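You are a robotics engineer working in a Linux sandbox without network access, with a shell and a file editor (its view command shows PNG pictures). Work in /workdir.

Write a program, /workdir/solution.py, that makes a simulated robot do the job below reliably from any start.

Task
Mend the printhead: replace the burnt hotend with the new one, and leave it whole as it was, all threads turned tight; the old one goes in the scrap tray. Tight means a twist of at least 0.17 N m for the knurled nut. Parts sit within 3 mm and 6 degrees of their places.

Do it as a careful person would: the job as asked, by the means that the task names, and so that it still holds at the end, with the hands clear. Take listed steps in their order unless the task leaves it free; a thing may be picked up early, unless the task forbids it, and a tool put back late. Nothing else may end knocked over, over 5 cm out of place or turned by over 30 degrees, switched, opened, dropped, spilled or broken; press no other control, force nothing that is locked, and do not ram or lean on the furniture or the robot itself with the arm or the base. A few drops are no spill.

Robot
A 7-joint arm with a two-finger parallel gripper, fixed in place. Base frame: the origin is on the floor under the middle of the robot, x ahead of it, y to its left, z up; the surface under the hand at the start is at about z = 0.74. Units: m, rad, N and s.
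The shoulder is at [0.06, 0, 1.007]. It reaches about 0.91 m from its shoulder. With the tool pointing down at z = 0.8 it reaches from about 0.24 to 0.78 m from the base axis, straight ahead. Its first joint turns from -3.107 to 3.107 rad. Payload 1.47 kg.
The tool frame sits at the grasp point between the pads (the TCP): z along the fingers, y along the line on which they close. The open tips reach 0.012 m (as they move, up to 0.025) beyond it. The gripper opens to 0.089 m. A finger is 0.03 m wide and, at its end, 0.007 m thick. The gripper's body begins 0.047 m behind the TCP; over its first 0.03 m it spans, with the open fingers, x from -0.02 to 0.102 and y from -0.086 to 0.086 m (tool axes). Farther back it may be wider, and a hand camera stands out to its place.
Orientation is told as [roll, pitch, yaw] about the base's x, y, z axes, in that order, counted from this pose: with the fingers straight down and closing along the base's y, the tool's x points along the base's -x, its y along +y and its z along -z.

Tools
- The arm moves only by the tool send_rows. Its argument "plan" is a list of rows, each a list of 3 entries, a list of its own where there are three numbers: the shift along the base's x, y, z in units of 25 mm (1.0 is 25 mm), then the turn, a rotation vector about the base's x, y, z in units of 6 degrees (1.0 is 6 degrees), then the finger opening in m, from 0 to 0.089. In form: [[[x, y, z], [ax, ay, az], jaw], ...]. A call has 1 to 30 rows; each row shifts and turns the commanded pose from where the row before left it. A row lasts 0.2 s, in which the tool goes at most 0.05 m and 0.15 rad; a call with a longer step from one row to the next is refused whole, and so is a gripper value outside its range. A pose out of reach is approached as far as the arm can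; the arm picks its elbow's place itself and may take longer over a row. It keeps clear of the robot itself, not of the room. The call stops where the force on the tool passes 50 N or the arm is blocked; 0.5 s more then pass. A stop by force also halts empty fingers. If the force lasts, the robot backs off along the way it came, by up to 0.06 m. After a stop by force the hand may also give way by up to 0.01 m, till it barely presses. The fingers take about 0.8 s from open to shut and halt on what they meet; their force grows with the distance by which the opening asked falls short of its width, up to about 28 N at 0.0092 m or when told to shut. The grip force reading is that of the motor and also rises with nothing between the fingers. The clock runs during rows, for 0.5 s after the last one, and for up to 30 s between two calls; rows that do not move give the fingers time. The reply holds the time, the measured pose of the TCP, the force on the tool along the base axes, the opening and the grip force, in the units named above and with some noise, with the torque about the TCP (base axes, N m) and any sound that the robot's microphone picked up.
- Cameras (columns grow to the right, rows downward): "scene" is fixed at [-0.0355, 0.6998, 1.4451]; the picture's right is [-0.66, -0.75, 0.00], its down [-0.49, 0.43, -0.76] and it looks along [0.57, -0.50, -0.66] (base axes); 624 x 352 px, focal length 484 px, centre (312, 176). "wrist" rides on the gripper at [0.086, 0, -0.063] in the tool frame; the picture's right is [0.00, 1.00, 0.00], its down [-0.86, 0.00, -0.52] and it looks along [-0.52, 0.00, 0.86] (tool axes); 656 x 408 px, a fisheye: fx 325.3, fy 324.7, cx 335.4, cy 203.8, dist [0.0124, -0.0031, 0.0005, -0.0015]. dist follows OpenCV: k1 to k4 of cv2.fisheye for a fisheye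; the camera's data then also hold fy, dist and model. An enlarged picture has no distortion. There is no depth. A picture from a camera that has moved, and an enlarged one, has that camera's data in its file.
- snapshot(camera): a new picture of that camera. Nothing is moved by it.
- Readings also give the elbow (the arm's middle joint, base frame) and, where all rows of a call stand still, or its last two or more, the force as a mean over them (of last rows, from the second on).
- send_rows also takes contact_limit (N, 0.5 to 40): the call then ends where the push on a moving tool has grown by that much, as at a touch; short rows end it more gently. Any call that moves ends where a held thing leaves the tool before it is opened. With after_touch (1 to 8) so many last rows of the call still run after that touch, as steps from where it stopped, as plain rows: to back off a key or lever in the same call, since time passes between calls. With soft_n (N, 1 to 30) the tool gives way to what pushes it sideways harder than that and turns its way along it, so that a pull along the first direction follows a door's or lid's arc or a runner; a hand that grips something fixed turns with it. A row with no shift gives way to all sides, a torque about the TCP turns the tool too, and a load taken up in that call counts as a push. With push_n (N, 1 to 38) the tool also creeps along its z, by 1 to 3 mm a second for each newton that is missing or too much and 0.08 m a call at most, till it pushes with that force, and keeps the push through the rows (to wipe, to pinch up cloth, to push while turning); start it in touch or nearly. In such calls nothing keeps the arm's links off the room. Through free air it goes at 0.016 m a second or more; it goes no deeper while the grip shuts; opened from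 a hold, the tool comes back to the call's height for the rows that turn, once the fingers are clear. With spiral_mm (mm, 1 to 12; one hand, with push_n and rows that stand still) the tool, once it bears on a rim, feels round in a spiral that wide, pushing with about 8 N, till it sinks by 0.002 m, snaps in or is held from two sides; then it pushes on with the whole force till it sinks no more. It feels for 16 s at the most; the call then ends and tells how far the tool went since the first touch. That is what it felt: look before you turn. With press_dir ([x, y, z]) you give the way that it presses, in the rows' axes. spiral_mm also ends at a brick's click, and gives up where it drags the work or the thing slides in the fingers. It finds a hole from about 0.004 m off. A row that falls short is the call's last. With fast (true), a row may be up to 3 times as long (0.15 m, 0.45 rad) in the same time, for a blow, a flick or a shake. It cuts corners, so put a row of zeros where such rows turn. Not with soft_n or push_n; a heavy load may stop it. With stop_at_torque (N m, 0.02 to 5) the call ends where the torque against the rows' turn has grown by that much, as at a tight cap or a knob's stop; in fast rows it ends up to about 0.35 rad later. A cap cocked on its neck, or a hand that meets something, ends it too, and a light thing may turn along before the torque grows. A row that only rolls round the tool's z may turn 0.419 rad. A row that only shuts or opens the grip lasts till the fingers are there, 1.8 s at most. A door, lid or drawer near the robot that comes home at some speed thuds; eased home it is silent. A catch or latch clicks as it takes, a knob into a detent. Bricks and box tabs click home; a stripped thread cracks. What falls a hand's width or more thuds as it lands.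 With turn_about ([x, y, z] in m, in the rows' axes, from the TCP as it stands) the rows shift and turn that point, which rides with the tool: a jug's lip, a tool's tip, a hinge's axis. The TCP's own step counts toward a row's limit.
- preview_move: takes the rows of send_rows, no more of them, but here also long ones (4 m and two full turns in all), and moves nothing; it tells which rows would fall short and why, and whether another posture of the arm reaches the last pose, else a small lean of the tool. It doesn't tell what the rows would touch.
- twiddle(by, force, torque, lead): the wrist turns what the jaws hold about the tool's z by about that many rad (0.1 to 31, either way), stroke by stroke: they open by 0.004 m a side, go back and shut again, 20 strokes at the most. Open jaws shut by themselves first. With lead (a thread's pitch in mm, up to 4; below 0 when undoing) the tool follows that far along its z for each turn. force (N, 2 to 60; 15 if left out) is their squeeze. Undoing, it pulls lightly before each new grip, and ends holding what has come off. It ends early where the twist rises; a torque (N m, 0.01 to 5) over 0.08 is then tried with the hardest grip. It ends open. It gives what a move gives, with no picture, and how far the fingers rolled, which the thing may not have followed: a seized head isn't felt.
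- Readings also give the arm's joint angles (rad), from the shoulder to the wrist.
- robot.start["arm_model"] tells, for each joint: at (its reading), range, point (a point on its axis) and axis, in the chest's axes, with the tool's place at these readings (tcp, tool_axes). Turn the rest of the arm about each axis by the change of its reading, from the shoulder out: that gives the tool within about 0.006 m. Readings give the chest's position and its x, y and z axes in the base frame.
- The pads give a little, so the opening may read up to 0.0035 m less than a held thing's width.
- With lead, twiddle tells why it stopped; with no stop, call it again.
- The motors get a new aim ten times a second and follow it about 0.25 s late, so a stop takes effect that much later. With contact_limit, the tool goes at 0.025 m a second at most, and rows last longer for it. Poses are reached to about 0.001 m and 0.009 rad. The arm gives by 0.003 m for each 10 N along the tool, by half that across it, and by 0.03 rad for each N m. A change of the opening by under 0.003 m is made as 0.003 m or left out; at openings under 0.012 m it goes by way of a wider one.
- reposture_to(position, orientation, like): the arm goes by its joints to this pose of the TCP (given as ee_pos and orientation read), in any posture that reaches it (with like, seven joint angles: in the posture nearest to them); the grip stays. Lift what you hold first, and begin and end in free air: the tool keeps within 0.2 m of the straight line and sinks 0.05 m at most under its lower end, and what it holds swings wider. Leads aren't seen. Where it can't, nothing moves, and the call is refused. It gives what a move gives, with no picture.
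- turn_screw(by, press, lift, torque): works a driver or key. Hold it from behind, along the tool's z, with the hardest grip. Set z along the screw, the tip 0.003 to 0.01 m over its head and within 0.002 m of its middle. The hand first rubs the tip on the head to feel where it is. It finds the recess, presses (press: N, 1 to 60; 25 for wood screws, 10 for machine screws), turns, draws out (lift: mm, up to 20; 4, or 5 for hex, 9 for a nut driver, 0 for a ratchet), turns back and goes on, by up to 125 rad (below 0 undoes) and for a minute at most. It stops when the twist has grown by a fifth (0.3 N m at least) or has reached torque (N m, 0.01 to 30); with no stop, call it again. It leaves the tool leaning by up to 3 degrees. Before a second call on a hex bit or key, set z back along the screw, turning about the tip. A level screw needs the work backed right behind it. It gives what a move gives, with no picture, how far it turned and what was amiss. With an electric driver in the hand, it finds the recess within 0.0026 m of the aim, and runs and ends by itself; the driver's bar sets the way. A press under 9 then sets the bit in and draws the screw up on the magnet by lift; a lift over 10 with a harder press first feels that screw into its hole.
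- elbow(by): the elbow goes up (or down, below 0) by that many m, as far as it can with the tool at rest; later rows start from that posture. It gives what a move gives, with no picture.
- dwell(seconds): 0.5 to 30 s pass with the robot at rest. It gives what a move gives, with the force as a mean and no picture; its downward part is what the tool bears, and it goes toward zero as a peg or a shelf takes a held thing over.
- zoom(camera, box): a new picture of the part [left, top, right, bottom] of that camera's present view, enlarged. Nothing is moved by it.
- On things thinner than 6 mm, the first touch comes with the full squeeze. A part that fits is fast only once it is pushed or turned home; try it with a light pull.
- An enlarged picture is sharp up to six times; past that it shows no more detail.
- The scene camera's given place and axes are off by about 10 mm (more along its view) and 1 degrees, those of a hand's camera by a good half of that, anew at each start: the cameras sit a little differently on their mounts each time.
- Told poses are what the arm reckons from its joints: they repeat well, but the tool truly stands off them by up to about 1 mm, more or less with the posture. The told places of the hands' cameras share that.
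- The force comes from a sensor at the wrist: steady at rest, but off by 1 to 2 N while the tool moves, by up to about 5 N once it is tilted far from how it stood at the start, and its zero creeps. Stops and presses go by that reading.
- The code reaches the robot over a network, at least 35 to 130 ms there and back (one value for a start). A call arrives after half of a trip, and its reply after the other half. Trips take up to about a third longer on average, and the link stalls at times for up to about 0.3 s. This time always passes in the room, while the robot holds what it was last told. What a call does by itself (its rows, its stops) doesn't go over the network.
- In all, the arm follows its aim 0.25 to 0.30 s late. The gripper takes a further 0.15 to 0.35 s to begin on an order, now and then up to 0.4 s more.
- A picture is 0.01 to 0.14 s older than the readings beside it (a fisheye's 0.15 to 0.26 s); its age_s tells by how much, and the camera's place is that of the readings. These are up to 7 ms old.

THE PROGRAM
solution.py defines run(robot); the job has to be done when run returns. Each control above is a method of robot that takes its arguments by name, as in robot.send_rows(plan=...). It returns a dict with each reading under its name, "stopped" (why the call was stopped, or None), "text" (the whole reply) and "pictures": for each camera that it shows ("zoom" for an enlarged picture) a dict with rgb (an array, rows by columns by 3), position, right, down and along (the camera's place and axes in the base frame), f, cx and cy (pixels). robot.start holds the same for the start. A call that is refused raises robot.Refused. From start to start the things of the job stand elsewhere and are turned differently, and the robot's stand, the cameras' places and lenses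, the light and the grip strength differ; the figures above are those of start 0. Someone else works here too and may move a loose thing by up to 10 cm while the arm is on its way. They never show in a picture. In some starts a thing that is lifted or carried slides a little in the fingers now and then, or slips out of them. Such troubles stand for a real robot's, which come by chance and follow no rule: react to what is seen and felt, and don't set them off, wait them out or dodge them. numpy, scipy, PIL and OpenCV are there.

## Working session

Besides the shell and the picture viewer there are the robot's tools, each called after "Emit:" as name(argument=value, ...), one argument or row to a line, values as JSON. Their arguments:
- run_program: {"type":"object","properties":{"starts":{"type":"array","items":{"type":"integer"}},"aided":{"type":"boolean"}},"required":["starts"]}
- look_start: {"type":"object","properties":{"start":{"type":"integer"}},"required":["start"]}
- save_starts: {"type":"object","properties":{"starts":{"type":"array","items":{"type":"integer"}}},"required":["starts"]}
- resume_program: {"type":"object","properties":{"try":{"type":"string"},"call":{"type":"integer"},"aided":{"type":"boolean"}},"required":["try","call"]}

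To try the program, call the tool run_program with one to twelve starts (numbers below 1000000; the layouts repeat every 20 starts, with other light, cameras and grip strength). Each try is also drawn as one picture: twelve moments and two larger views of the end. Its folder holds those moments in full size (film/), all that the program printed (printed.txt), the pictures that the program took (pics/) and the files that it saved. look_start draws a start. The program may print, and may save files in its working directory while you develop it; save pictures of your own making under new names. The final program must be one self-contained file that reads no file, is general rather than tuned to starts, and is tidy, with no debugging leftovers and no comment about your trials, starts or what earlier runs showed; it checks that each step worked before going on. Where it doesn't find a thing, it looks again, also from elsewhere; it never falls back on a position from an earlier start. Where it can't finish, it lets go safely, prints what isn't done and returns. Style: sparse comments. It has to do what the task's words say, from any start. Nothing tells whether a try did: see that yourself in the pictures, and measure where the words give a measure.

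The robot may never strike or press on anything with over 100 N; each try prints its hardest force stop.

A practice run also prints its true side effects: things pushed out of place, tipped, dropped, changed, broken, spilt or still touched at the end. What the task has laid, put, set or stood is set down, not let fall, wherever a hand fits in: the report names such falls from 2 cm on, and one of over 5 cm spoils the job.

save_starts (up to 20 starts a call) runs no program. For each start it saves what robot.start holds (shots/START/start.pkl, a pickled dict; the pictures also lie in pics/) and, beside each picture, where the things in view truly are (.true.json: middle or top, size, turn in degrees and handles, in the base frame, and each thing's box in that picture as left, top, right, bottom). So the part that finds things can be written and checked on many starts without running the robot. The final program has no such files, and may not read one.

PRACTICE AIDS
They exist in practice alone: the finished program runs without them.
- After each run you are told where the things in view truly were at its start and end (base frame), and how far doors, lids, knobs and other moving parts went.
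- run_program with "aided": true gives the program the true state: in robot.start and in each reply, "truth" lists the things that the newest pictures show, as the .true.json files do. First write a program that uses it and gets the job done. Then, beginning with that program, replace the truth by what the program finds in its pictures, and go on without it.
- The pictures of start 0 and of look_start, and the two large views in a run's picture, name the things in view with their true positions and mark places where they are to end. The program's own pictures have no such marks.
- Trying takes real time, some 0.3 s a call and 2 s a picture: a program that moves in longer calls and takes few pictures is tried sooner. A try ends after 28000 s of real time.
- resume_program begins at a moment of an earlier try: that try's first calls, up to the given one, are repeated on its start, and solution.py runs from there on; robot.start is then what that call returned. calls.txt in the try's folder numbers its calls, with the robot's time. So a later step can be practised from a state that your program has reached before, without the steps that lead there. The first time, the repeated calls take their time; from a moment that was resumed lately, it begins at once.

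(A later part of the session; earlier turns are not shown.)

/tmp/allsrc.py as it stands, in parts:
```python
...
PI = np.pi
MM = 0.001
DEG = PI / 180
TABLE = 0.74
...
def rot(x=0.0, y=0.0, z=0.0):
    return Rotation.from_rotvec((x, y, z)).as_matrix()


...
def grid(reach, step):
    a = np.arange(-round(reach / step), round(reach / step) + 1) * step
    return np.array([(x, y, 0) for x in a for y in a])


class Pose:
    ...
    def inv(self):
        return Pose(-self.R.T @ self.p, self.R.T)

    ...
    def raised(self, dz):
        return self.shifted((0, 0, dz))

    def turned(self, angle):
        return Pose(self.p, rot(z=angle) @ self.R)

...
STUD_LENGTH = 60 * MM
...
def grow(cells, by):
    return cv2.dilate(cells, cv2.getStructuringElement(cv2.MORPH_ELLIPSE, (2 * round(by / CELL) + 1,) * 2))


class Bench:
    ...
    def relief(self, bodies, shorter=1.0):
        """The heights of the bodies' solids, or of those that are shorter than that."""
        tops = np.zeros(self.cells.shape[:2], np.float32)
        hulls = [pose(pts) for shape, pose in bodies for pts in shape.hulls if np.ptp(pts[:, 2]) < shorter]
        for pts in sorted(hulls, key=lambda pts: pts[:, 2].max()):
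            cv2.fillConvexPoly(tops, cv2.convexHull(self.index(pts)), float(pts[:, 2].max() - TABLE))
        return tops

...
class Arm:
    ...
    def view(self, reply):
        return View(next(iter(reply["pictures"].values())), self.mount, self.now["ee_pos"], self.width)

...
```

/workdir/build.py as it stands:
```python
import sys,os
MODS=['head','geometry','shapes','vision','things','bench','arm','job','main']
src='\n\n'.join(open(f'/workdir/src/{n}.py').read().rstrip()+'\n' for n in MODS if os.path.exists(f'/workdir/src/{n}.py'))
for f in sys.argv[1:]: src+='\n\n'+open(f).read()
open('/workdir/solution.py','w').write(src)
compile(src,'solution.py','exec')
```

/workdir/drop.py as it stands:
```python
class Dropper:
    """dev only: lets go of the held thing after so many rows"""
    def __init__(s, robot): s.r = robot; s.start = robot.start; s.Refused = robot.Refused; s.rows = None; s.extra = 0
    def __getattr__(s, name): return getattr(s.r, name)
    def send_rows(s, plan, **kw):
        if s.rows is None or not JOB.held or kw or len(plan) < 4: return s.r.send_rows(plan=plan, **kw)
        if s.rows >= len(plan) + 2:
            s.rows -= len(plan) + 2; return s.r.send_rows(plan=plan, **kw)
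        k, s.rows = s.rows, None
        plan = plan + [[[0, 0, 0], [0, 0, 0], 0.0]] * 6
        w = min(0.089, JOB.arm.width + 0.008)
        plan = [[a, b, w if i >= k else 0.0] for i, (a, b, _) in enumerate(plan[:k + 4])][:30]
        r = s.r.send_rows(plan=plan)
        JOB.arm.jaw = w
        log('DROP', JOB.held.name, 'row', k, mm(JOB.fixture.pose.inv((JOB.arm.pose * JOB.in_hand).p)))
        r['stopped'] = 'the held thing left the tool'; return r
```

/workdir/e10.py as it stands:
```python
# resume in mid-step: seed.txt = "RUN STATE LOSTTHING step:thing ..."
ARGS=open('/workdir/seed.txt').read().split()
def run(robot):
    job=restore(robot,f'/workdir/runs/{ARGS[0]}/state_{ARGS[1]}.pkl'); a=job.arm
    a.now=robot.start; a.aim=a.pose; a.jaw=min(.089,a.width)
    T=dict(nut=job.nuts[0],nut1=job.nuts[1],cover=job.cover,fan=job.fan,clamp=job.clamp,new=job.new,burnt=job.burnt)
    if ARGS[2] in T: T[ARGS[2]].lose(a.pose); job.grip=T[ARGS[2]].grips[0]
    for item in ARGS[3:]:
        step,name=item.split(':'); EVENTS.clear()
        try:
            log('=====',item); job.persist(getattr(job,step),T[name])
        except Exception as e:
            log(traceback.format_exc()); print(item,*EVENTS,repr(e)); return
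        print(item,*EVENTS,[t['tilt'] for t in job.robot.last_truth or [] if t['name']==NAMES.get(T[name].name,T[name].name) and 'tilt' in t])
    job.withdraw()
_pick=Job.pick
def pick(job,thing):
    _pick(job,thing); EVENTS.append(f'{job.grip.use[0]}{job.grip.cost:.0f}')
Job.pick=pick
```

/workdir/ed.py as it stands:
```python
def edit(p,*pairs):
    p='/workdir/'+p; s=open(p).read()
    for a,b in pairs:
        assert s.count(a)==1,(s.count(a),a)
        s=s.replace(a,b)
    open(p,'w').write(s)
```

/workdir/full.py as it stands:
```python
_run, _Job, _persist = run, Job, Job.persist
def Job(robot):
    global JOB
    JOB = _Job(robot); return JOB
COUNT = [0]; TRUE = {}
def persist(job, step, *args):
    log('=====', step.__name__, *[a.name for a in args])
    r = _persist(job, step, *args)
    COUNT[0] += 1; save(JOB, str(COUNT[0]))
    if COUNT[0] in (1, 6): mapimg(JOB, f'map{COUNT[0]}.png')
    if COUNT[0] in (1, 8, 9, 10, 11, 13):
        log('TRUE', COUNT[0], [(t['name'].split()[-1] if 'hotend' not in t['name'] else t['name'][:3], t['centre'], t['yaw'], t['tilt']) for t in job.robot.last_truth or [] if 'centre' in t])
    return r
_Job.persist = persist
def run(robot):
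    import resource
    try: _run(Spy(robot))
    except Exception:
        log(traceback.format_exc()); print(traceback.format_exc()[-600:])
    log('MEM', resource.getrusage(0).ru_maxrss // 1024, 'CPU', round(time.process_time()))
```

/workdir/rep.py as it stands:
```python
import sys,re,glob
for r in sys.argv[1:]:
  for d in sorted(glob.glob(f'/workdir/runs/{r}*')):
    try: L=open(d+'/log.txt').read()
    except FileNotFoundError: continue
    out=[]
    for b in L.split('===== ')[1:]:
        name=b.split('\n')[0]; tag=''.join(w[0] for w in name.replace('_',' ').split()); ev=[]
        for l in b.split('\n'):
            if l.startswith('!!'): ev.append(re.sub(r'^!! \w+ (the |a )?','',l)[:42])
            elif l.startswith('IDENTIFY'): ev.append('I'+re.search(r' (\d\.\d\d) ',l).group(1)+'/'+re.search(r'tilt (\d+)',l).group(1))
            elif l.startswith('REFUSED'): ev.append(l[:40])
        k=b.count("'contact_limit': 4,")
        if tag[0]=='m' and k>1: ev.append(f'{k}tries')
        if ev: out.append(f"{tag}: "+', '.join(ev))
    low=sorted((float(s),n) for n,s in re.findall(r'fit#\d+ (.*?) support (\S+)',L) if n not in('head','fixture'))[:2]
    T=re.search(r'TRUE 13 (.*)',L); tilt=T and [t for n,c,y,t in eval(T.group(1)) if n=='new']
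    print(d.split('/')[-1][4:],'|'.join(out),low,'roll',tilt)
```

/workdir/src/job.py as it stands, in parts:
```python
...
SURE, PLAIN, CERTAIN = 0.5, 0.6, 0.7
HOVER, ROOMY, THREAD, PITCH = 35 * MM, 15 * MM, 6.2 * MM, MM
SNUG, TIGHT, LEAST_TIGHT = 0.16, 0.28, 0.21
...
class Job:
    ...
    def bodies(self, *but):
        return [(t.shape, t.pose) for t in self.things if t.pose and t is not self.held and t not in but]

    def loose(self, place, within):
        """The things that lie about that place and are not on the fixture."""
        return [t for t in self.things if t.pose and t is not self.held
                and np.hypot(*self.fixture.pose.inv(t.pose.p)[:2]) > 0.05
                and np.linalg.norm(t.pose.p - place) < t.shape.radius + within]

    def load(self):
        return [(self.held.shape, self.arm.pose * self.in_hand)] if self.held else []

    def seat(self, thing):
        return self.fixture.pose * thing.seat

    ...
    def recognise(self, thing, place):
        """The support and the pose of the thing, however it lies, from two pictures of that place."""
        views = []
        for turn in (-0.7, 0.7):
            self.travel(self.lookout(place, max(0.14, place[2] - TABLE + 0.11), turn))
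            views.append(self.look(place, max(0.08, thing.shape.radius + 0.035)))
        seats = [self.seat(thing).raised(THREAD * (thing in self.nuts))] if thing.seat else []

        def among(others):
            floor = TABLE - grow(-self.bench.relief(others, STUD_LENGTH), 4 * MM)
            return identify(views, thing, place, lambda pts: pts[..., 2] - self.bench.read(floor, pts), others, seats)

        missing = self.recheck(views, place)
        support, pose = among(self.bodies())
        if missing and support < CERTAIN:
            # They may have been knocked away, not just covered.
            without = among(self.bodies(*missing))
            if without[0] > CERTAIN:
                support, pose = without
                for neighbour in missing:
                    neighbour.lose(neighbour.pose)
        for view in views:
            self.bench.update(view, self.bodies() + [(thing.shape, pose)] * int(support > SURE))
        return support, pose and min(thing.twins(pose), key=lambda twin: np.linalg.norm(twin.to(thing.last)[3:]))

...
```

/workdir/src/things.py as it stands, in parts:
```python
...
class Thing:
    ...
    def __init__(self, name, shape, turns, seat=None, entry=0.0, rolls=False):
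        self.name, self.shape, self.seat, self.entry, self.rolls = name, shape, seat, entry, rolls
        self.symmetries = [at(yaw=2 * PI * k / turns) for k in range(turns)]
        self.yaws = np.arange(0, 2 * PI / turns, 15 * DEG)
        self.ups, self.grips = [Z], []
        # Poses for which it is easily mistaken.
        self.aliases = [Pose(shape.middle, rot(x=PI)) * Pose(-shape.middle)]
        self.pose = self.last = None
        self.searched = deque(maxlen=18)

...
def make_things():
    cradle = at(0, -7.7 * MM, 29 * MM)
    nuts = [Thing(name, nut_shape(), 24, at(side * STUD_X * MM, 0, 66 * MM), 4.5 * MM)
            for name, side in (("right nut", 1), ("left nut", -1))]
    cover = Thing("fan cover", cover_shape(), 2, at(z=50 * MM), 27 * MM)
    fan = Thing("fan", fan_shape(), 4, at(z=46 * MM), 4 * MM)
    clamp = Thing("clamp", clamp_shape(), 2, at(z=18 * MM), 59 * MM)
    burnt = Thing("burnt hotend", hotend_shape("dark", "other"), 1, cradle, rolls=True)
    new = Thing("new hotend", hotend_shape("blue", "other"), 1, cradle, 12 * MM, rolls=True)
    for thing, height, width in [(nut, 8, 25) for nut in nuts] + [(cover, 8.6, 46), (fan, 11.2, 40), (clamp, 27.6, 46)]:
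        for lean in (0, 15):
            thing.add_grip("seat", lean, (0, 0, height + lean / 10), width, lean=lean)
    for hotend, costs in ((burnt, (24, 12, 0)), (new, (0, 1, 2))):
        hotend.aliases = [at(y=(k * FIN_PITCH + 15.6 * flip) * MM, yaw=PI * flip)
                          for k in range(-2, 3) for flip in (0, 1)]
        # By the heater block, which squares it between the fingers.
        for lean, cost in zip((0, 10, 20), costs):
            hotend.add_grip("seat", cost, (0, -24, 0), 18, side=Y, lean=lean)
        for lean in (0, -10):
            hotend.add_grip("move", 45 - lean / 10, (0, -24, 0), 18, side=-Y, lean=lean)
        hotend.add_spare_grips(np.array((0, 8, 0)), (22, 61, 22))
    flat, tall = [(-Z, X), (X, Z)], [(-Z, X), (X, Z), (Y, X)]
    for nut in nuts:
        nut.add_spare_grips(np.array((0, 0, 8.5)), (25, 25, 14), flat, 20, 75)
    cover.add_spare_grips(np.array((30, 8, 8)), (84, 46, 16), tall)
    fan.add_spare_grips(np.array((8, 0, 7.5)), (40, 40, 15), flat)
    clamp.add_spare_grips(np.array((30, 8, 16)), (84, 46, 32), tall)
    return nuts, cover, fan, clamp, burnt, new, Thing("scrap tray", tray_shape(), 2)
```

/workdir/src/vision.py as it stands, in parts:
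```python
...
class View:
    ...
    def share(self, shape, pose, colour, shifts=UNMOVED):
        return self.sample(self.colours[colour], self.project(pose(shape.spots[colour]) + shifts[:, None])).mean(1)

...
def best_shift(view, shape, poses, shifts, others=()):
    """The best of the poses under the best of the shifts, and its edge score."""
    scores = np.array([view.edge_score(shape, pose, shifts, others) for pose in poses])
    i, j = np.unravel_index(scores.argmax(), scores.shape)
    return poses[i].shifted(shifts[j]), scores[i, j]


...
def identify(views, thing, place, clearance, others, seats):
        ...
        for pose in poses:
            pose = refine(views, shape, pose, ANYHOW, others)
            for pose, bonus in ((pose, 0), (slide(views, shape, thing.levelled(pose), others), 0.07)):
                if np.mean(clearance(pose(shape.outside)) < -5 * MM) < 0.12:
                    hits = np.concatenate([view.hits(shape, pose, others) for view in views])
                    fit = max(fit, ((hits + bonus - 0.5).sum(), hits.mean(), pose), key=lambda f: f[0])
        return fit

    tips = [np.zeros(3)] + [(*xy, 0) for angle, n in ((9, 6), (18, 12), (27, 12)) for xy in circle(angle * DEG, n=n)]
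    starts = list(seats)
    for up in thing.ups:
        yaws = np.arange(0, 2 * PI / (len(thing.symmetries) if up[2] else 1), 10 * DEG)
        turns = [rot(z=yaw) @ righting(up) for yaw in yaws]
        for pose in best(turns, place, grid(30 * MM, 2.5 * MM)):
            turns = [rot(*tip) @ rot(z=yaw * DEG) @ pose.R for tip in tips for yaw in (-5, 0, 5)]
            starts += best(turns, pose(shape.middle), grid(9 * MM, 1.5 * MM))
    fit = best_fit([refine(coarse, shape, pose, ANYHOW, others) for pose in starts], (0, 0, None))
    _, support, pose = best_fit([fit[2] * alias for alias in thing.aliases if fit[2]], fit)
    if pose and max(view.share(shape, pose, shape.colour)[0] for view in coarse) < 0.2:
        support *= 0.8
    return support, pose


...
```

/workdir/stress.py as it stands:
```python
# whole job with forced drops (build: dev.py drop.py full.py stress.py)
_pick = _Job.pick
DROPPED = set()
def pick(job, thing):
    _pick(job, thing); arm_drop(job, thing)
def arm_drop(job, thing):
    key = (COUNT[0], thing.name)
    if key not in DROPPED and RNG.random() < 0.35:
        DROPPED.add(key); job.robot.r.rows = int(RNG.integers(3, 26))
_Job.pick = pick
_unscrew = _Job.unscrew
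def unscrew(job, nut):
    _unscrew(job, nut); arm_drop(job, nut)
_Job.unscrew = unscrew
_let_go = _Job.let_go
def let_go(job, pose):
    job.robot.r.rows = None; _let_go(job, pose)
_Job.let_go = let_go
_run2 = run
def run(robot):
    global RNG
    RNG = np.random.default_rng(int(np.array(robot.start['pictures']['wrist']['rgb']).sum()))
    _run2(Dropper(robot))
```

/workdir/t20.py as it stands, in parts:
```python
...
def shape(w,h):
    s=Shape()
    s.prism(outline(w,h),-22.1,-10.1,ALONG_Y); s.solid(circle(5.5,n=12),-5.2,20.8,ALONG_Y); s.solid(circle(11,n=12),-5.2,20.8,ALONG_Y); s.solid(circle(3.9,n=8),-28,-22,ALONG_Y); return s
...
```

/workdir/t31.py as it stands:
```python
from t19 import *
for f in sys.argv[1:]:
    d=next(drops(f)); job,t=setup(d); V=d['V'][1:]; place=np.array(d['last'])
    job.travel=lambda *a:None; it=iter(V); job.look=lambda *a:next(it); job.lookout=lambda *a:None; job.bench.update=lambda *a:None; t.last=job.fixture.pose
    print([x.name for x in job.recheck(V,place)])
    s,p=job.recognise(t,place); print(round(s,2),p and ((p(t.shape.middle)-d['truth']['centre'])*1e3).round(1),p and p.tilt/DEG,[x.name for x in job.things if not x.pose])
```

View /workdir/runs/054_start138/film.png

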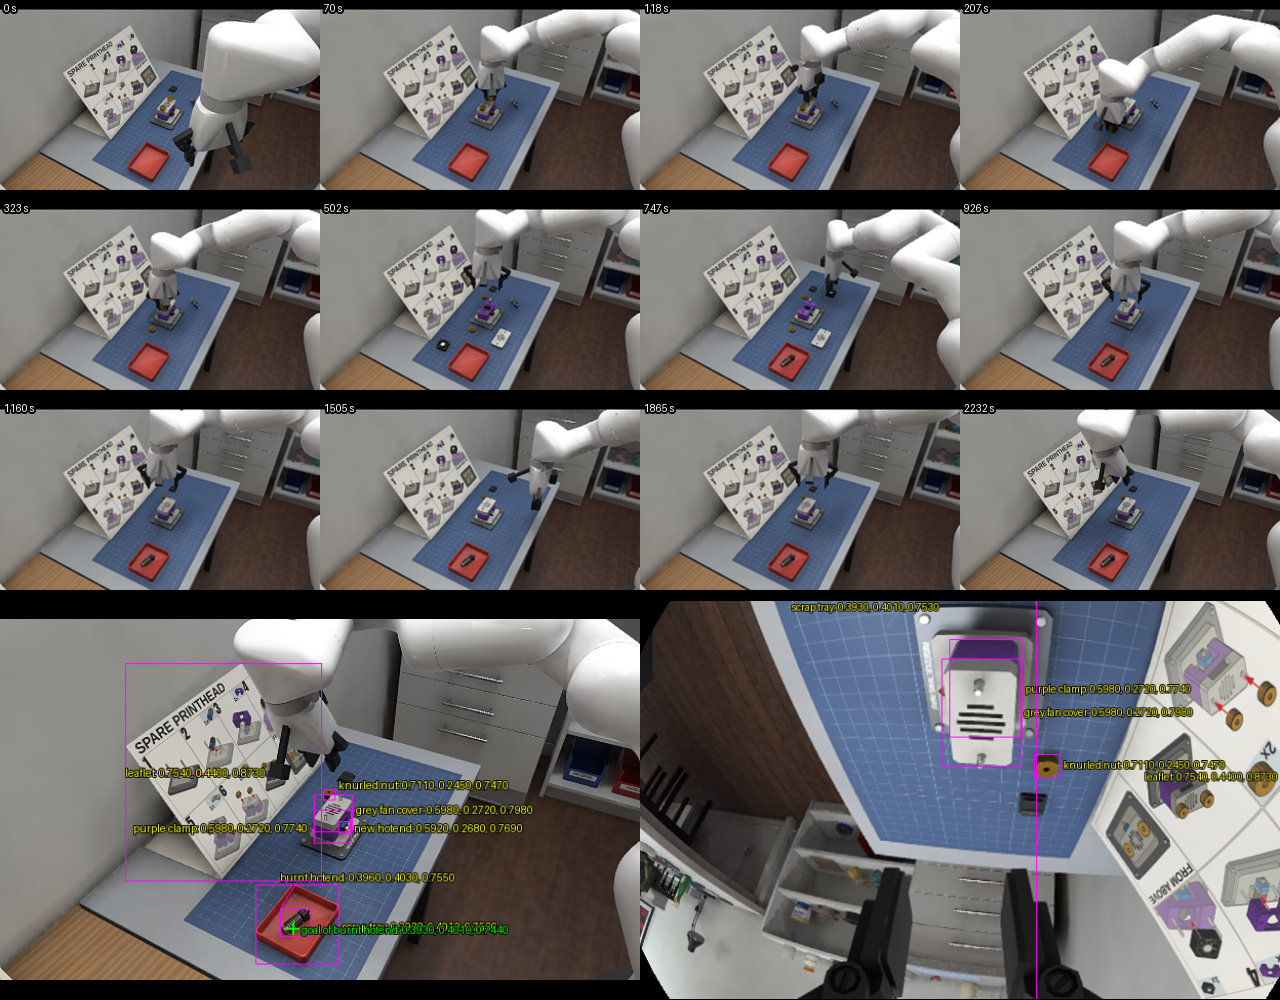

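```bash
cd /workdir && python3 - <<'E'
from ed import edit
edit('src/vision.py',
('''    if pose and max(view.share(shape, pose, shape.colour)[0] for view in coarse) < 0.2:
        support *= 0.8
    return support, pose
''','''    if pose and showing(shape, pose) < 0.2:
        support *= 0 if thing.double and showing(thing.double, pose) > 0.5 else 0.8
    return support, pose
'''),
('''    tips = [np.zeros(3)] + [(*xy, 0) for angle''','''    def showing(shape, pose):
        return max(view.share(shape, pose, shape.colour)[0] for view in coarse)

    tips = [np.zeros(3)] + [(*xy, 0) for angle'''))
edit('src/things.py',
('''        # Poses for which it is easily mistaken.
        self.aliases = [Pose(shape.middle, rot(x=PI)) * Pose(-shape.middle)]
''','''        # Poses for which it is easily mistaken, and a shape from which only its colour tells it.
        self.aliases, self.double = [Pose(shape.middle, rot(x=PI)) * Pose(-shape.middle)], None
'''),
('''    for thing, height, width in [(nut''','''    burnt.double, new.double = new.shape, burnt.shape
    for thing, height, width in [(nut'''))
edit('src/job.py',
('''        seats = [self.seat(thing).raised(THREAD * (thing in self.nuts))] if thing.seat else []
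''','''        seats = [self.seat(thing).raised(THREAD * (thing in self.nuts))] if thing.seat else []
        if thing in (self.clamp, self.cover):
            # It may have come to rest on the studs' tips.
            perched = [seats[0].raised(thing.entry).turned(a * DEG) for a in range(-30, 31, 5)]
            seats.append(best_shift(views[0].halved, thing.shape, perched, grid(18 * MM, 1.5 * MM))[0])
'''))
E
python3 build.py && python3 - <<'E'
import pickle
d=pickle.load(open('/tmp/idents.pkl','rb'))
print([(s,e,f) for s,e,f in d['burnt hotend'] if s<.77 and s>.66])
import glob
print([f for f in sorted(glob.glob('/workdir/runs/054_start140/drop_*.pkl')) if pickle.load(open(f,'rb'))['name']=='clamp'][:3])
E
```

```text
[(0.73, 0.3, 'runs/050_start126/drop_02.pkl'), (0.72, 1.1, 'runs/050_start128/drop_05.pkl'), (0.67, 0.8, 'runs/051_start130/drop_00.pkl'), (0.76, 0.5, 'runs/053_start126/drop_01.pkl'), (0.73, 740.0, 'runs/054_start136/drop_50.pkl')]
['/workdir/runs/054_start140/drop_00.pkl', '/workdir/runs/054_start140/drop_05.pkl', '/workdir/runs/054_start140/drop_06.pkl']
```

```bash
cd /workdir && python3 t31.py runs/054_start140/drop_05.pkl runs/054_start136/drop_50.pkl runs/050_start126/drop_02.pkl runs/050_start128/drop_05.pkl runs/051_start130/drop_00.pkl 2>&1 | tail -12; python3 - <<'E'
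import pickle,cv2,numpy as np
ims=[]
for f in ('runs/054_start140/drop_05.pkl','runs/054_start136/drop_50.pkl'):
    d=pickle.load(open(f,'rb')); print(d['truth'],d['last'])
    ims.append(np.hstack([cv2.resize(np.array(v[0]['rgb'])[...,::-1],(450,450)) for v in d['views'][1:]]))
cv2.imwrite('/tmp/a.png',np.vstack(ims))
E
```

```text
[]
0.52 [  5.3   5.4 -23.2] 86.16179923946049 ['clamp']
['new hotend']
0 None None ['burnt hotend']
[]
0.73 [-0.1 -0.3  0.1] 10.525635129014198 ['burnt hotend']
['clamp']
0.72 [-1.1 -0.7  0. ] 0.0 ['burnt hotend']
[]
0.67 [ 0.8  0.5 -0.8] 15.723473655170467 ['burnt hotend']
{'name': 'purple clamp', 'centre': [0.458, 0.273, 0.828], 'size': [0.084, 0.046, 0.032], 'yaw': -99.0, 'tilt': 12, 'foot_top_z': [0.803, 0.853]} [0.46558627 0.26961572 0.788     ]
{'name': 'burnt hotend', 'centre': [-0.198, 0.421, 0.011], 'size': [0.022, 0.061, 0.022], 'yaw': 127.0, 'tilt': 86, 'foot_top_z': [-0.001, 0.023]} [0.16200368 0.47890385 0.748     ]
```

View /tmp/a.png

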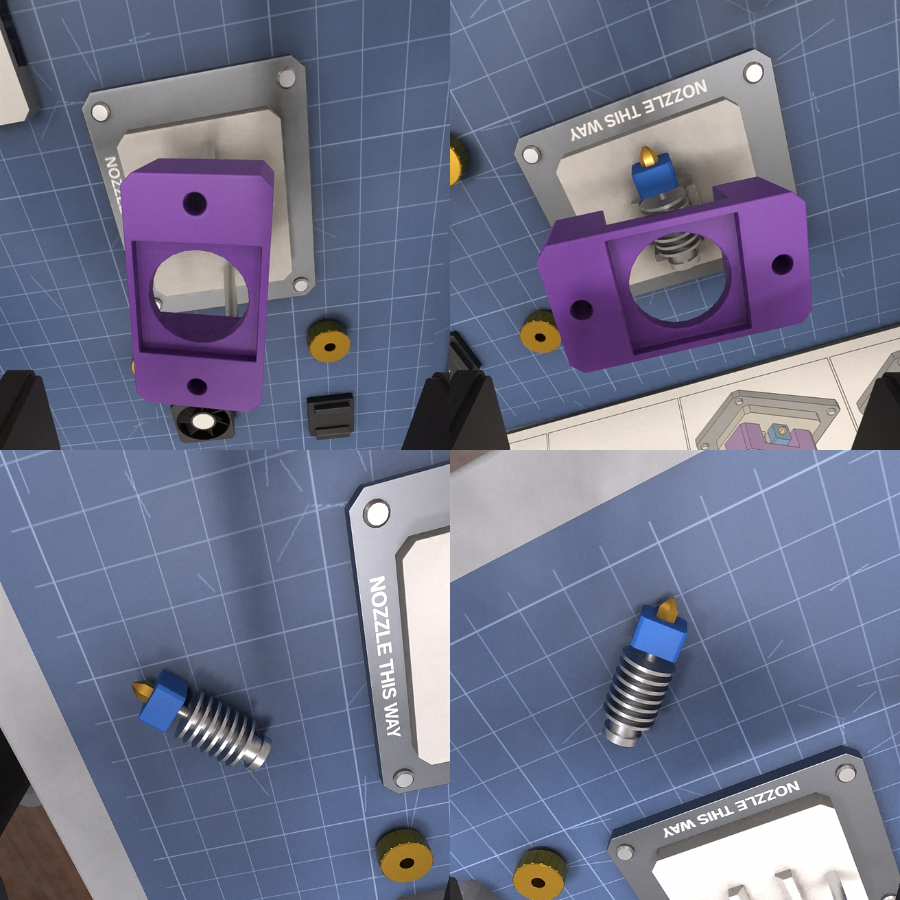

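```bash
cd /workdir && python3 - <<'E'
from ed import edit
edit('src/job.py',
('''        if thing in (self.clamp, self.cover):
            # It may have come to rest on the studs' tips.
            perched = [seats[0].raised(thing.entry).turned(a * DEG) for a in range(-30, 31, 5)]
            seats.append(best_shift(views[0].halved, thing.shape, perched, grid(18 * MM, 1.5 * MM))[0])
''',''),
('''        def among(others):
            floor = TABLE - grow(-self.bench.relief(others, STUD_LENGTH), 4 * MM)
''','''        def among(others, perch=0.0):
            floor = TABLE - grow(-self.bench.relief(others, STUD_LENGTH).clip(perch), 4 * MM)
'''),
('''        if missing and support < CERTAIN:
''','''        if thing in (self.clamp, self.cover) and support < CERTAIN and self.on_fixture(place):
            support, pose = max((support, pose), among(self.bodies(), ON_STUD_TIPS), key=lambda fit: fit[0])
        if missing and support < CERTAIN:
'''),
('''        return [t for t in self.things if t.pose and t is not self.held
                and np.hypot(*self.fixture.pose.inv(t.pose.p)[:2]) > 0.05
                and np.linalg.norm(t.pose.p - place) < t.shape.radius + within]
''','''        return [t for t in self.things if t.pose and t is not self.held and not self.on_fixture(t.pose.p)
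                and np.linalg.norm(t.pose.p - place) < t.shape.radius + within]

    def on_fixture(self, place):
        return np.hypot(*self.fixture.pose.inv(place)[:2]) < 0.05
'''),
('HOVER, ROOMY, THREAD, PITCH = 35 * MM, 15 * MM, 6.2 * MM, MM','HOVER, ROOMY, THREAD, PITCH, ON_STUD_TIPS = 35 * MM, 15 * MM, 6.2 * MM, MM, 68 * MM'))
E
python3 build.py && python3 t31.py $(python3 - <<'E'
import pickle,glob,numpy as np
o=[]
for f in sorted(glob.glob('/workdir/runs/054_start140/drop_*.pkl')):
    d=pickle.load(open(f,'rb'))
    if d['name']=='clamp' and d['truth'] and d['truth']['centre'][2]>.82 and np.hypot(*(np.array(d['last'])[:2]-(.465,.27)))<.05: o.append(f[9:])
print(*o[:6])
E
) 2>&1 | tail -12
```

```text
[]
0.94 [ 1.1 -0.8 -0.8] 11.817524800315141 ['clamp']
[]
0.91 [ 0.7 -0.8 -0.4] 11.357471344425367 ['clamp']
[]
0.89 [ 0.8 -1.1 -0.6] 11.797656466399717 ['clamp']
[]
0.93 [ 1.2 -0.9 -1.1] 11.717541721374214 ['clamp']
[]
0.85 [ 1.  -0.9 -1.1] 11.96579480972336 ['clamp']
[]
0.9 [ 0.9 -0.8 -0.6] 11.736842491047831 ['clamp']
```

```bash
cd /workdir && grep -A3 "DROP clamp row 16" runs/054_start140/log.txt | cut -c1-100; ls runs/054_start140/state*; echo "054_start140 8 clamp mount:clamp mount:fan" > seed.txt && python3 build.py dev.py e10.py
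```

```text
DROP clamp row 16 [236.2, -3.2, 23.6]
  624  {'n': 17, 'd': [1.5, 235.6, 62.0]} t972.0 [0.4653,0.2689,0.8727] [0.002,0.003,1.567] [0.2,-0.
!! Setback the clamp slipped out of the fingers
  625  {'n': 1, 'd': [0.0, 0.0, 3.2]} t973.0 [0.4653,0.2691,0.8757] [0.002,0.003,1.567] [0.2,-0.3,0.
runs/054_start140/state_1.pkl
runs/054_start140/state_2.pkl
runs/054_start140/state_3.pkl
runs/054_start140/state_4.pkl
runs/054_start140/state_5.pkl
runs/054_start140/state_6.pkl
runs/054_start140/state_7.pkl
runs/054_start140/state_8.pkl
```

Emit:
resume_program(
  try="054_start140",
  call=625,
  aided=true,
)

```text
start 140: the program ran to its end; ended at 1128 s after 76 calls; force stops 0; side effects: none; picture: runs/055_start140/film.png
truly, at the start (base frame, m): new hotend middle [0.482, 0.379, 0.751], turned 98.0 degrees; purple clamp middle [0.465, 0.27, 0.774], turned -90.0 degrees; black fan middle [0.465, 0.27, 0.793], turned -90.0 degrees; grey fan cover middle [0.465, 0.27, 0.798], turned -90.0 degrees; knurled nut middle [0.465, 0.303, 0.813], turned -90.0 degrees; knurled nut middle [0.465, 0.237, 0.813], turned -90.0 degrees; burnt hotend middle [0.458, 0.27, 0.769], turned -90.0 degrees; scrap tray top [0.453, 0.48, 0.744], turned -84.0 degrees; scrap tray middle [0.453, 0.48, 0.753], turned -84.0 degrees
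truly, at the end (base frame, m): new hotend middle [0.458, 0.27, 0.769], turned -90.0 degrees; purple clamp middle [0.465, 0.27, 0.774], turned 90.0 degrees; black fan middle [0.465, 0.271, 0.793], turned -90.0 degrees; grey fan cover middle [0.366, 0.37, 0.748], turned -90.0 degrees; knurled nut middle [0.406, 0.17, 0.747], turned -136.0 degrees; knurled nut middle [0.519, 0.169, 0.747], turned -129.0 degrees; burnt hotend middle [0.45, 0.481, 0.755], turned -9.0 degrees; scrap tray top [0.453, 0.48, 0.744], turned -84.0 degrees; leaflet middle [0.691, 0.235, 0.873], turned -88.0 degrees; scrap tray middle [0.453, 0.48, 0.753], turned -84.0 degrees
mount:clamp [0.51 e24 t86/12] [0.94 e1 t12/12] s0 s0 [0]
mount:fan s0 [0]
```

```bash
cd /workdir && python3 build.py dev.py drop.py full.py stress.py
```

```text
(no output)
```

Emit:
run_program(
  starts=[143,144,145,146,147,148,149,150],
  aided=true,
)

```text
start 143: the program ran to its end; ended at 1010 s after 710 calls; force stops 0; side effects: none; picture: runs/056_start143/film.png
truly, at the start (base frame, m): new hotend middle [0.13, 0.449, 0.751], turned -119.0 degrees; purple clamp middle [0.173, 0.555, 0.774], turned -45.0 degrees; black fan middle [0.173, 0.555, 0.793], turned -45.0 degrees; grey fan cover middle [0.173, 0.555, 0.798], turned -45.0 degrees; knurled nut middle [0.15, 0.578, 0.813], turned -45.0 degrees; knurled nut middle [0.196, 0.532, 0.813], turned -45.0 degrees; burnt hotend middle [0.168, 0.55, 0.769], turned -45.0 degrees; scrap tray top [-0.003, 0.741, 0.744], turned -31.0 degrees; leaflet middle [0.368, 0.624, 0.873], turned -51.0 degrees
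truly, at the end (base frame, m): new hotend middle [0.169, 0.55, 0.769], turned -45.0 degrees; purple clamp middle [0.173, 0.556, 0.774], turned -45.0 degrees; black fan middle [0.174, 0.556, 0.793], turned -45.0 degrees; grey fan cover middle [0.174, 0.555, 0.798], turned -45.0 degrees; knurled nut middle [0.15, 0.578, 0.813], turned -114.0 degrees; knurled nut middle [0.196, 0.532, 0.813], turned -101.0 degrees; burnt hotend middle [0.002, 0.74, 0.755], turned -32.0 degrees; scrap tray top [-0.003, 0.741, 0.744], turned -31.0 degrees; leaflet middle [0.368, 0.624, 0.873], turned -51.0 degrees; scrap tray middle [-0.003, 0.741, 0.753], turned -31.0 degrees
The hotend is replaced and both nuts are tight.

start 144: the program ran to its end; ended at 1594 s after 1025 calls; force stops 0; side effects: none; picture: runs/056_start144/film.png
truly, at the start (base frame, m): new hotend middle [0.235, 0.447, 0.751], turned 104.0 degrees; purple clamp middle [0.35, 0.52, 0.774], turned -45.0 degrees; black fan middle [0.35, 0.52, 0.793], turned -45.0 degrees; grey fan cover middle [0.35, 0.52, 0.798], turned -45.0 degrees; knurled nut middle [0.327, 0.543, 0.813], turned -45.0 degrees; knurled nut middle [0.373, 0.496, 0.813], turned -45.0 degrees; burnt hotend middle [0.345, 0.514, 0.769], turned -45.0 degrees; scrap tray top [0.209, 0.686, 0.744], turned -61.0 degrees
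truly, at the end (base frame, m): new hotend middle [0.345, 0.514, 0.769], turned 135.0 degrees; purple clamp middle [0.349, 0.52, 0.774], turned 135.0 degrees; black fan middle [0.349, 0.52, 0.793], turned -45.0 degrees; grey fan cover middle [0.35, 0.52, 0.798], turned -45.0 degrees; knurled nut middle [0.327, 0.543, 0.813], turned 66.0 degrees; knurled nut middle [0.373, 0.496, 0.813], turned -88.0 degrees; burnt hotend middle [0.212, 0.688, 0.755], turned 14.0 degrees; scrap tray top [0.209, 0.686, 0.744], turned -61.0 degrees; leaflet middle [0.462, 0.701, 0.873], turned -45.0 degrees; scrap tray middle [0.209, 0.686, 0.753], turned -61.0 degrees
The hotend is replaced and both nuts are tight.

start 145: the program ran to its end; ended at 1126 s after 784 calls; force stops 0; side effects: none; picture: runs/056_start145/film.png
truly, at the start (base frame, m): new hotend middle [0.044, 0.571, 0.751], turned -159.0 degrees; purple clamp middle [0.244, 0.484, 0.774], turned -45.0 degrees; black fan middle [0.244, 0.484, 0.793], turned -45.0 degrees; grey fan cover middle [0.244, 0.484, 0.798], turned -45.0 degrees; knurled nut middle [0.221, 0.508, 0.813], turned -45.0 degrees; knurled nut middle [0.267, 0.461, 0.813], turned -45.0 degrees; burnt hotend middle [0.239, 0.479, 0.769], turned -45.0 degrees; scrap tray top [0.099, 0.691, 0.744], turned -41.0 degrees; leaflet middle [0.402, 0.639, 0.873], turned -46.0 degrees; scrap tray middle [0.099, 0.691, 0.753], turned -41.0 degrees
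truly, at the end (base frame, m): new hotend middle [0.238, 0.478, 0.769], turned -45.0 degrees; purple clamp middle [0.244, 0.485, 0.774], turned -45.0 degrees; black fan middle [0.244, 0.485, 0.793], turned -44.0 degrees; grey fan cover middle [0.244, 0.484, 0.798], turned -44.0 degrees; knurled nut middle [0.221, 0.508, 0.813], turned -20.0 degrees; knurled nut middle [0.267, 0.461, 0.813], turned -86.0 degrees; burnt hotend middle [0.099, 0.691, 0.755], turned 34.0 degrees; scrap tray top [0.099, 0.691, 0.744], turned -41.0 degrees; leaflet middle [0.402, 0.639, 0.873], turned -46.0 degrees; scrap tray middle [0.099, 0.691, 0.753], turned -41.0 degrees
The hotend is replaced and both nuts are tight.

start 146: the program ran to its end; ended at 1374 s after 863 calls; force stops 0; side effects: none; picture: runs/056_start146/film.png
truly, at the start (base frame, m): new hotend middle [0.258, -0.226, 0.751], turned 62.0 degrees; purple clamp middle [0.414, -0.244, 0.774], turned -135.0 degrees; black fan middle [0.414, -0.244, 0.793], turned -135.0 degrees; grey fan cover middle [0.414, -0.244, 0.798], turned -135.0 degrees; knurled nut middle [0.437, -0.221, 0.813], turned -135.0 degrees; knurled nut middle [0.39, -0.267, 0.813], turned -135.0 degrees; burnt hotend middle [0.408, -0.239, 0.769], turned -135.0 degrees; scrap tray top [0.548, -0.045, 0.744], turned -135.0 degrees; leaflet middle [0.489, -0.45, 0.873], turned -142.0 degrees
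truly, at the end (base frame, m): new hotend middle [0.409, -0.239, 0.769], turned -135.0 degrees; purple clamp middle [0.413, -0.244, 0.774], turned -135.0 degrees; black fan middle [0.413, -0.244, 0.793], turned -45.0 degrees; grey fan cover middle [0.414, -0.244, 0.798], turned -135.0 degrees; knurled nut middle [0.437, -0.221, 0.813], turned -178.0 degrees; knurled nut middle [0.39, -0.267, 0.813], turned -174.0 degrees; burnt hotend middle [0.547, -0.041, 0.755], turned -60.0 degrees; scrap tray top [0.548, -0.045, 0.744], turned -135.0 degrees; leaflet middle [0.489, -0.45, 0.873], turned -142.0 degrees; scrap tray middle [0.548, -0.045, 0.753], turned -135.0 degrees
The hotend is replaced and both nuts are tight.

start 147: the program ran to its end; ended at 1191 s after 824 calls; force stops 0; side effects: none; picture: runs/056_start147/film.png
truly, at the start (base frame, m): new hotend middle [0.536, 0.034, 0.751], turned 45.0 degrees; purple clamp middle [0.465, 0.17, 0.774], turned -90.0 degrees; black fan middle [0.465, 0.17, 0.793], turned -90.0 degrees; grey fan cover middle [0.465, 0.17, 0.798], turned -90.0 degrees; knurled nut middle [0.465, 0.203, 0.813], turned -90.0 degrees; knurled nut middle [0.465, 0.137, 0.813], turned -90.0 degrees; burnt hotend middle [0.458, 0.17, 0.769], turned -90.0 degrees; scrap tray top [0.386, 0.324, 0.744], turned -113.0 degrees; leaflet middle [0.684, 0.202, 0.873], turned -92.0 degrees; scrap tray middle [0.386, 0.324, 0.753], turned -113.0 degrees
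truly, at the end (base frame, m): new hotend middle [0.458, 0.169, 0.769], turned -89.0 degrees; purple clamp middle [0.466, 0.17, 0.774], turned -90.0 degrees; black fan middle [0.466, 0.17, 0.793], turned 0.0 degrees; grey fan cover middle [0.465, 0.17, 0.798], turned -90.0 degrees; knurled nut middle [0.465, 0.203, 0.813], turned -143.0 degrees; knurled nut middle [0.465, 0.137, 0.813], turned -130.0 degrees; burnt hotend middle [0.39, 0.322, 0.755], turned -39.0 degrees; scrap tray top [0.386, 0.324, 0.744], turned -113.0 degrees; leaflet middle [0.684, 0.202, 0.873], turned -92.0 degrees; scrap tray middle [0.386, 0.324, 0.753], turned -113.0 degrees
The hotend is replaced and both nuts are tight.

start 148: the program ran to its end; ended at 1492 s after 970 calls; force stops 0; side effects: none; picture: runs/056_start148/film.png
truly, at the start (base frame, m): new hotend middle [0.464, 0.051, 0.751], turned 70.0 degrees; purple clamp middle [0.465, 0.27, 0.774], turned -90.0 degrees; black fan middle [0.465, 0.27, 0.793], turned -90.0 degrees; grey fan cover middle [0.465, 0.27, 0.798], turned -90.0 degrees; knurled nut middle [0.465, 0.303, 0.813], turned -90.0 degrees; knurled nut middle [0.465, 0.237, 0.813], turned -90.0 degrees; burnt hotend middle [0.458, 0.27, 0.769], turned -90.0 degrees; scrap tray top [0.457, 0.416, 0.744], turned -55.0 degrees
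truly, at the end (base frame, m): new hotend middle [0.458, 0.27, 0.769], turned -90.0 degrees; purple clamp middle [0.466, 0.27, 0.774], turned -90.0 degrees; black fan middle [0.466, 0.269, 0.793], turned -90.0 degrees; grey fan cover middle [0.465, 0.27, 0.798], turned -90.0 degrees; knurled nut middle [0.465, 0.303, 0.813], turned -159.0 degrees; knurled nut middle [0.465, 0.237, 0.813], turned -145.0 degrees; burnt hotend middle [0.47, 0.445, 0.755], turned -128.0 degrees; scrap tray top [0.456, 0.416, 0.744], turned -55.0 degrees; scrap tray middle [0.456, 0.416, 0.753], turned -55.0 degrees; leaflet middle [0.682, 0.301, 0.873], turned -92.0 degrees
The hotend is replaced and both nuts are tight.

start 149: the program ran to its end; ended at 1853 s after 806 calls; force stops 0; side effects: ph fan on the floor; picture: runs/056_start149/film.png
truly, at the start (base frame, m): new hotend middle [0.396, -0.003, 0.751], turned -103.0 degrees; purple clamp middle [0.465, 0.12, 0.774], turned -90.0 degrees; black fan middle [0.465, 0.12, 0.793], turned -90.0 degrees; grey fan cover middle [0.465, 0.12, 0.798], turned -90.0 degrees; knurled nut middle [0.465, 0.153, 0.813], turned -90.0 degrees; knurled nut middle [0.465, 0.087, 0.813], turned -90.0 degrees; burnt hotend middle [0.458, 0.12, 0.769], turned -90.0 degrees; scrap tray top [0.45, 0.291, 0.744], turned -109.0 degrees; scrap tray middle [0.45, 0.291, 0.753], turned -109.0 degrees; leaflet middle [0.687, 0.13, 0.873], turned -93.0 degrees
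truly, at the end (base frame, m): new hotend middle [0.396, -0.003, 0.751], turned -103.0 degrees; purple clamp middle [0.465, 0.12, 0.774], turned -90.0 degrees; grey fan cover middle [0.43, -0.085, 0.748], turned -89.0 degrees; knurled nut middle [0.348, 0.196, 0.747], turned -107.0 degrees; knurled nut middle [0.518, 0.02, 0.747], turned -104.0 degrees; burnt hotend middle [0.458, 0.119, 0.769], turned -88.0 degrees; scrap tray top [0.45, 0.292, 0.744], turned -109.0 degrees; leaflet middle [0.687, 0.13, 0.873], turned -93.0 degrees; scrap tray middle [0.45, 0.292, 0.753], turned -109.0 degrees
Stopped: the fan was not found. Not done: take off the fan; take off the clamp; put the burnt hotend in the scrap tray; fit the new hotend; fit the clamp; fit the fan; fit the fan cover; screw the right nut on tight; screw the left nut on tight.

start 150: the program ran to its end; ended at 1420 s after 867 calls; force stops 0; side effects: none; picture: runs/056_start150/film.png
truly, at the start (base frame, m): new hotend middle [0.347, 0.421, 0.751], turned -160.0 degrees; purple clamp middle [0.244, 0.484, 0.774], turned -45.0 degrees; black fan middle [0.244, 0.484, 0.793], turned -45.0 degrees; grey fan cover middle [0.244, 0.484, 0.798], turned -45.0 degrees; knurled nut middle [0.221, 0.508, 0.813], turned -45.0 degrees; knurled nut middle [0.267, 0.461, 0.813], turned -45.0 degrees; burnt hotend middle [0.239, 0.479, 0.769], turned -45.0 degrees; scrap tray top [0.104, 0.541, 0.744], turned -13.0 degrees; scrap tray middle [0.104, 0.541, 0.753], turned -13.0 degrees; leaflet middle [0.466, 0.558, 0.873], turned -52.0 degrees
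truly, at the end (base frame, m): new hotend middle [0.238, 0.479, 0.769], turned -45.0 degrees; purple clamp middle [0.245, 0.484, 0.774], turned -45.0 degrees; black fan middle [0.244, 0.484, 0.793], turned -45.0 degrees; grey fan cover middle [0.244, 0.485, 0.798], turned -45.0 degrees; knurled nut middle [0.221, 0.508, 0.813], turned -100.0 degrees; knurled nut middle [0.267, 0.461, 0.813], turned -134.0 degrees; burnt hotend middle [0.105, 0.544, 0.755], turned 62.0 degrees; scrap tray top [0.104, 0.541, 0.744], turned -13.0 degrees; scrap tray middle [0.104, 0.541, 0.753], turned -13.0 degrees; leaflet middle [0.466, 0.558, 0.873], turned -52.0 degrees
The hotend is replaced and both nuts are tight.
```

```bash
cd /workdir; python3 rep.py 056 | sed 's/ slipped out of the fingers/ SLIP/g; s/I0.00\/0, /0 /g' | cut -c1-360; grep "TRUE 13" runs/056_start144/log.txt | cut -c1-250; grep -A12 "DROP" runs/056_start149/log.txt | grep -v "^--" | cut -c1-170 | tail -14
```

```text
start143 mc: 3tries [(0.82, 'right nut'), (0.83, 'right nut (held)')] roll [1]
start144 toln: left nut SLIP, I0.88/1|toc: clamp SLIP, I0.87/180|mnh: 0 0 0 I0.75/0, new hotend was not gripped well, I0.80/41, new hotend was not gripped well, I0.86/41, new hotend was not gripped well, I0.88/41, new hotend was not gripped well, I0.88/41, fingers met something at the new hotend, I0.87/41, new hotend SLIP, I0.91/16, 3tries|mc: clamp SLIP, I0
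start145 mc: 3tries|soln: left nut SLIP, I0.75/87, I0.74/89 [(0.6, 'left nut'), (0.63, 'left nut')] roll [3]
start146 toc: clamp SLIP, I0.97/0|mnh: new hotend SLIP, I0.88/5, 3tries|mc: clamp SLIP, I0.95/0, 3tries|mf: fan SLIP, I0.87/0|mfc: 2tries|soln: I0.81/0 [(0.23, 'left nut'), (0.56, 'scrap tray')] roll [87]
start147 dbh: burnt hotend SLIP, I0.84/10|mnh: 3tries|mc: 3tries|mf: fan SLIP, I0.89/11|mfc: 2tries [(0.8, 'left nut'), (0.81, 'burnt hotend')] roll [6]
start148 toc: clamp SLIP, I0.96/0|dbh: burnt hotend SLIP, I0.48/0, I0.50/0, 0 0 I0.66/0, I0.91/1, burnt hotend was not gripped well, I0.69/18, I0.74/13|mnh: 5tries|mc: 3tries|mfc: fan cover SLIP, I0.96/11, 2tries|sorn: right nut SLIP, I0.79/90 [(0.46, 'new hotend'), (0.51, 'new hotend')] roll [0]
start149 toln: left nut SLIP, I0.90/2|tof: fan SLIP, I0.52/163, 0 0 0 I0.55/175, I0.56/91, I0.48/180, 0 I0.45/180, 0 I0.58/107, I0.54/66, I0.54/98, fan was not found, I0.51/177, I0.52/168, I0.55/104, 0 I0.54/92, 0 0 I0.51/153, I0.55/104, 0 I0.62/174, 0 fan has moved, I0.53/100, 0 I0.54/180, I0.51/163, I0.55/93, I0.50/90, 0 0 I0.45/90, I0.51/158, I0.60/110, I
start150 tofc: fan cover SLIP, I0.95/6, fingers had no room at the fan cover, I0.95/7|mc: I0.96/0, clamp SLIP, 0 I0.92/0, 3tries|mf: fan SLIP, I0.94/0, fingers had no room at the fan|mfc: 2tries [(0.35, 'clamp'), (0.51, 'right nut')] roll [1]
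TRUE 13 [('new', [0.345, 0.514, 0.769], 135.0, 177), ('clamp', [0.349, 0.52, 0.774], 135.0, 0), ('fan', [0.349, 0.52, 0.793], -45.0, 0), ('cover', [0.35, 0.52, 0.798], -45.0, 0), ('nut', [0.327, 0.543, 0.813], 66.0, 0), ('nut', [0.373, 0.496, 0.813],
  250  {'contact_limit': 8, 'n': 3, 'd': [0.0, 0.0, -11.0]} t383.8 [0.3781,0.1877,0.8024] [0.033,0.019,-1.307] [0.0,-0.3,0.0] 0.0355 0.1 0.0 j3,7 0.265 -1.335 
DROP fan row 3 [-0.1, 0.3, 73.7]
  299  {'n': 18, 'd': [-115.7, -13.2, -42.8]} t445.8 [0.4167,0.1147,0.8291] [0.0,0.0,-2.541] [0.1,-0.3,-0.2] 0.048 0.1 0.0 j3,7 0.176 -0.305 
!! Setback the fan slipped out of the fingers
  300  {'n': 4, 'd': [0.0, 0.0, 34.9]} t447.2 [0.4166,0.115,0.8635] [0.0,0.0,-2.538] [-0.1,-0.1,-0.2] 0.048 0.1 0.0 j3,7 0.173 -0.321 ['heard: thud']
  301  {'n': 10, 'd': [-0.1, -0.0, 96.0]} t449.9 [0.4173,0.1144,0.9604] [-0.002,0.002,-1.295] [0.2,0.0,-0.4] 0.0888 0.0 0.0 j3,7 0.021 -1.543 
  303  {'n': 7, 'd': [44.0, -4.2, -46.7]} t452.1 [0.4611,0.1107,0.9138] [-0.003,-0.002,-2.033] [0.3,-0.2,-0.1] 0.0888 0.0 -0.01 j3,7 0.07 -0.848 
  304  {'contact_limit': 8, 'n': 2, 'd': [0.0, 0.0, -9.3]} t453.3 [0.4606,0.1103,0.9042] [-0.003,-0.002,-2.032] [0.1,-0.3,-0.1] 0.0888 0.1 0.0 j3,7 0.07 -0.848 
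  306  {'n': 12, 'd': [0.0, 0.0, 0.0]} t456.4 [0.4604,0.1103,0.904] [-0.004,-0.004,-0.632] [-0.5,-0.3,-0.2] 0.0888 0.0 0.0 j3,7 0.01 -2.236 
IDENTIFY fan 0.52 fx [-3.7, -10.8, 72.3] yaw 44.0 tilt 163.4 truth ([-76.7, -166.1, -733.0], 180) err 798.1 9s
  308  {'n': 14, 'd': [59.1, -161.6, -22.2]} t466.0 [0.5193,-0.0504,0.8825] [-0.003,-0.002,-2.367] [-0.1,-0.1,-0.6] 0.0888 0.1 0.0 j3,7 -0.159 -0.899 
  309  {'contact_limit': 8, 'n': 2, 'd': [0.0, 0.0, -1.8]} t467.1 [0.5191,-0.0506,0.8803] [-0.003,-0.002,-2.367] [0.1,0.1,-0.4] 0.0888 0.0 0.0 j3,7 -0.159 -0.901 
  311  {'n': 12, 'd': [0.0, 0.0, 0.0]} t470.2 [0.5192,-0.0507,0.8807] [-0.002,-0.003,-0.969] [-0.1,-0.3,-0.7] 0.0888 0.0 0.0 j3,7 -0.089 -2.285 
    fit#312 fan cover support 0.97 [430.5, -83.9, 740.0] yaw -89.0 tilt 0.0 fx [204.1, -35.5, 0.0] yaw 0.6 tilt 0.0
```

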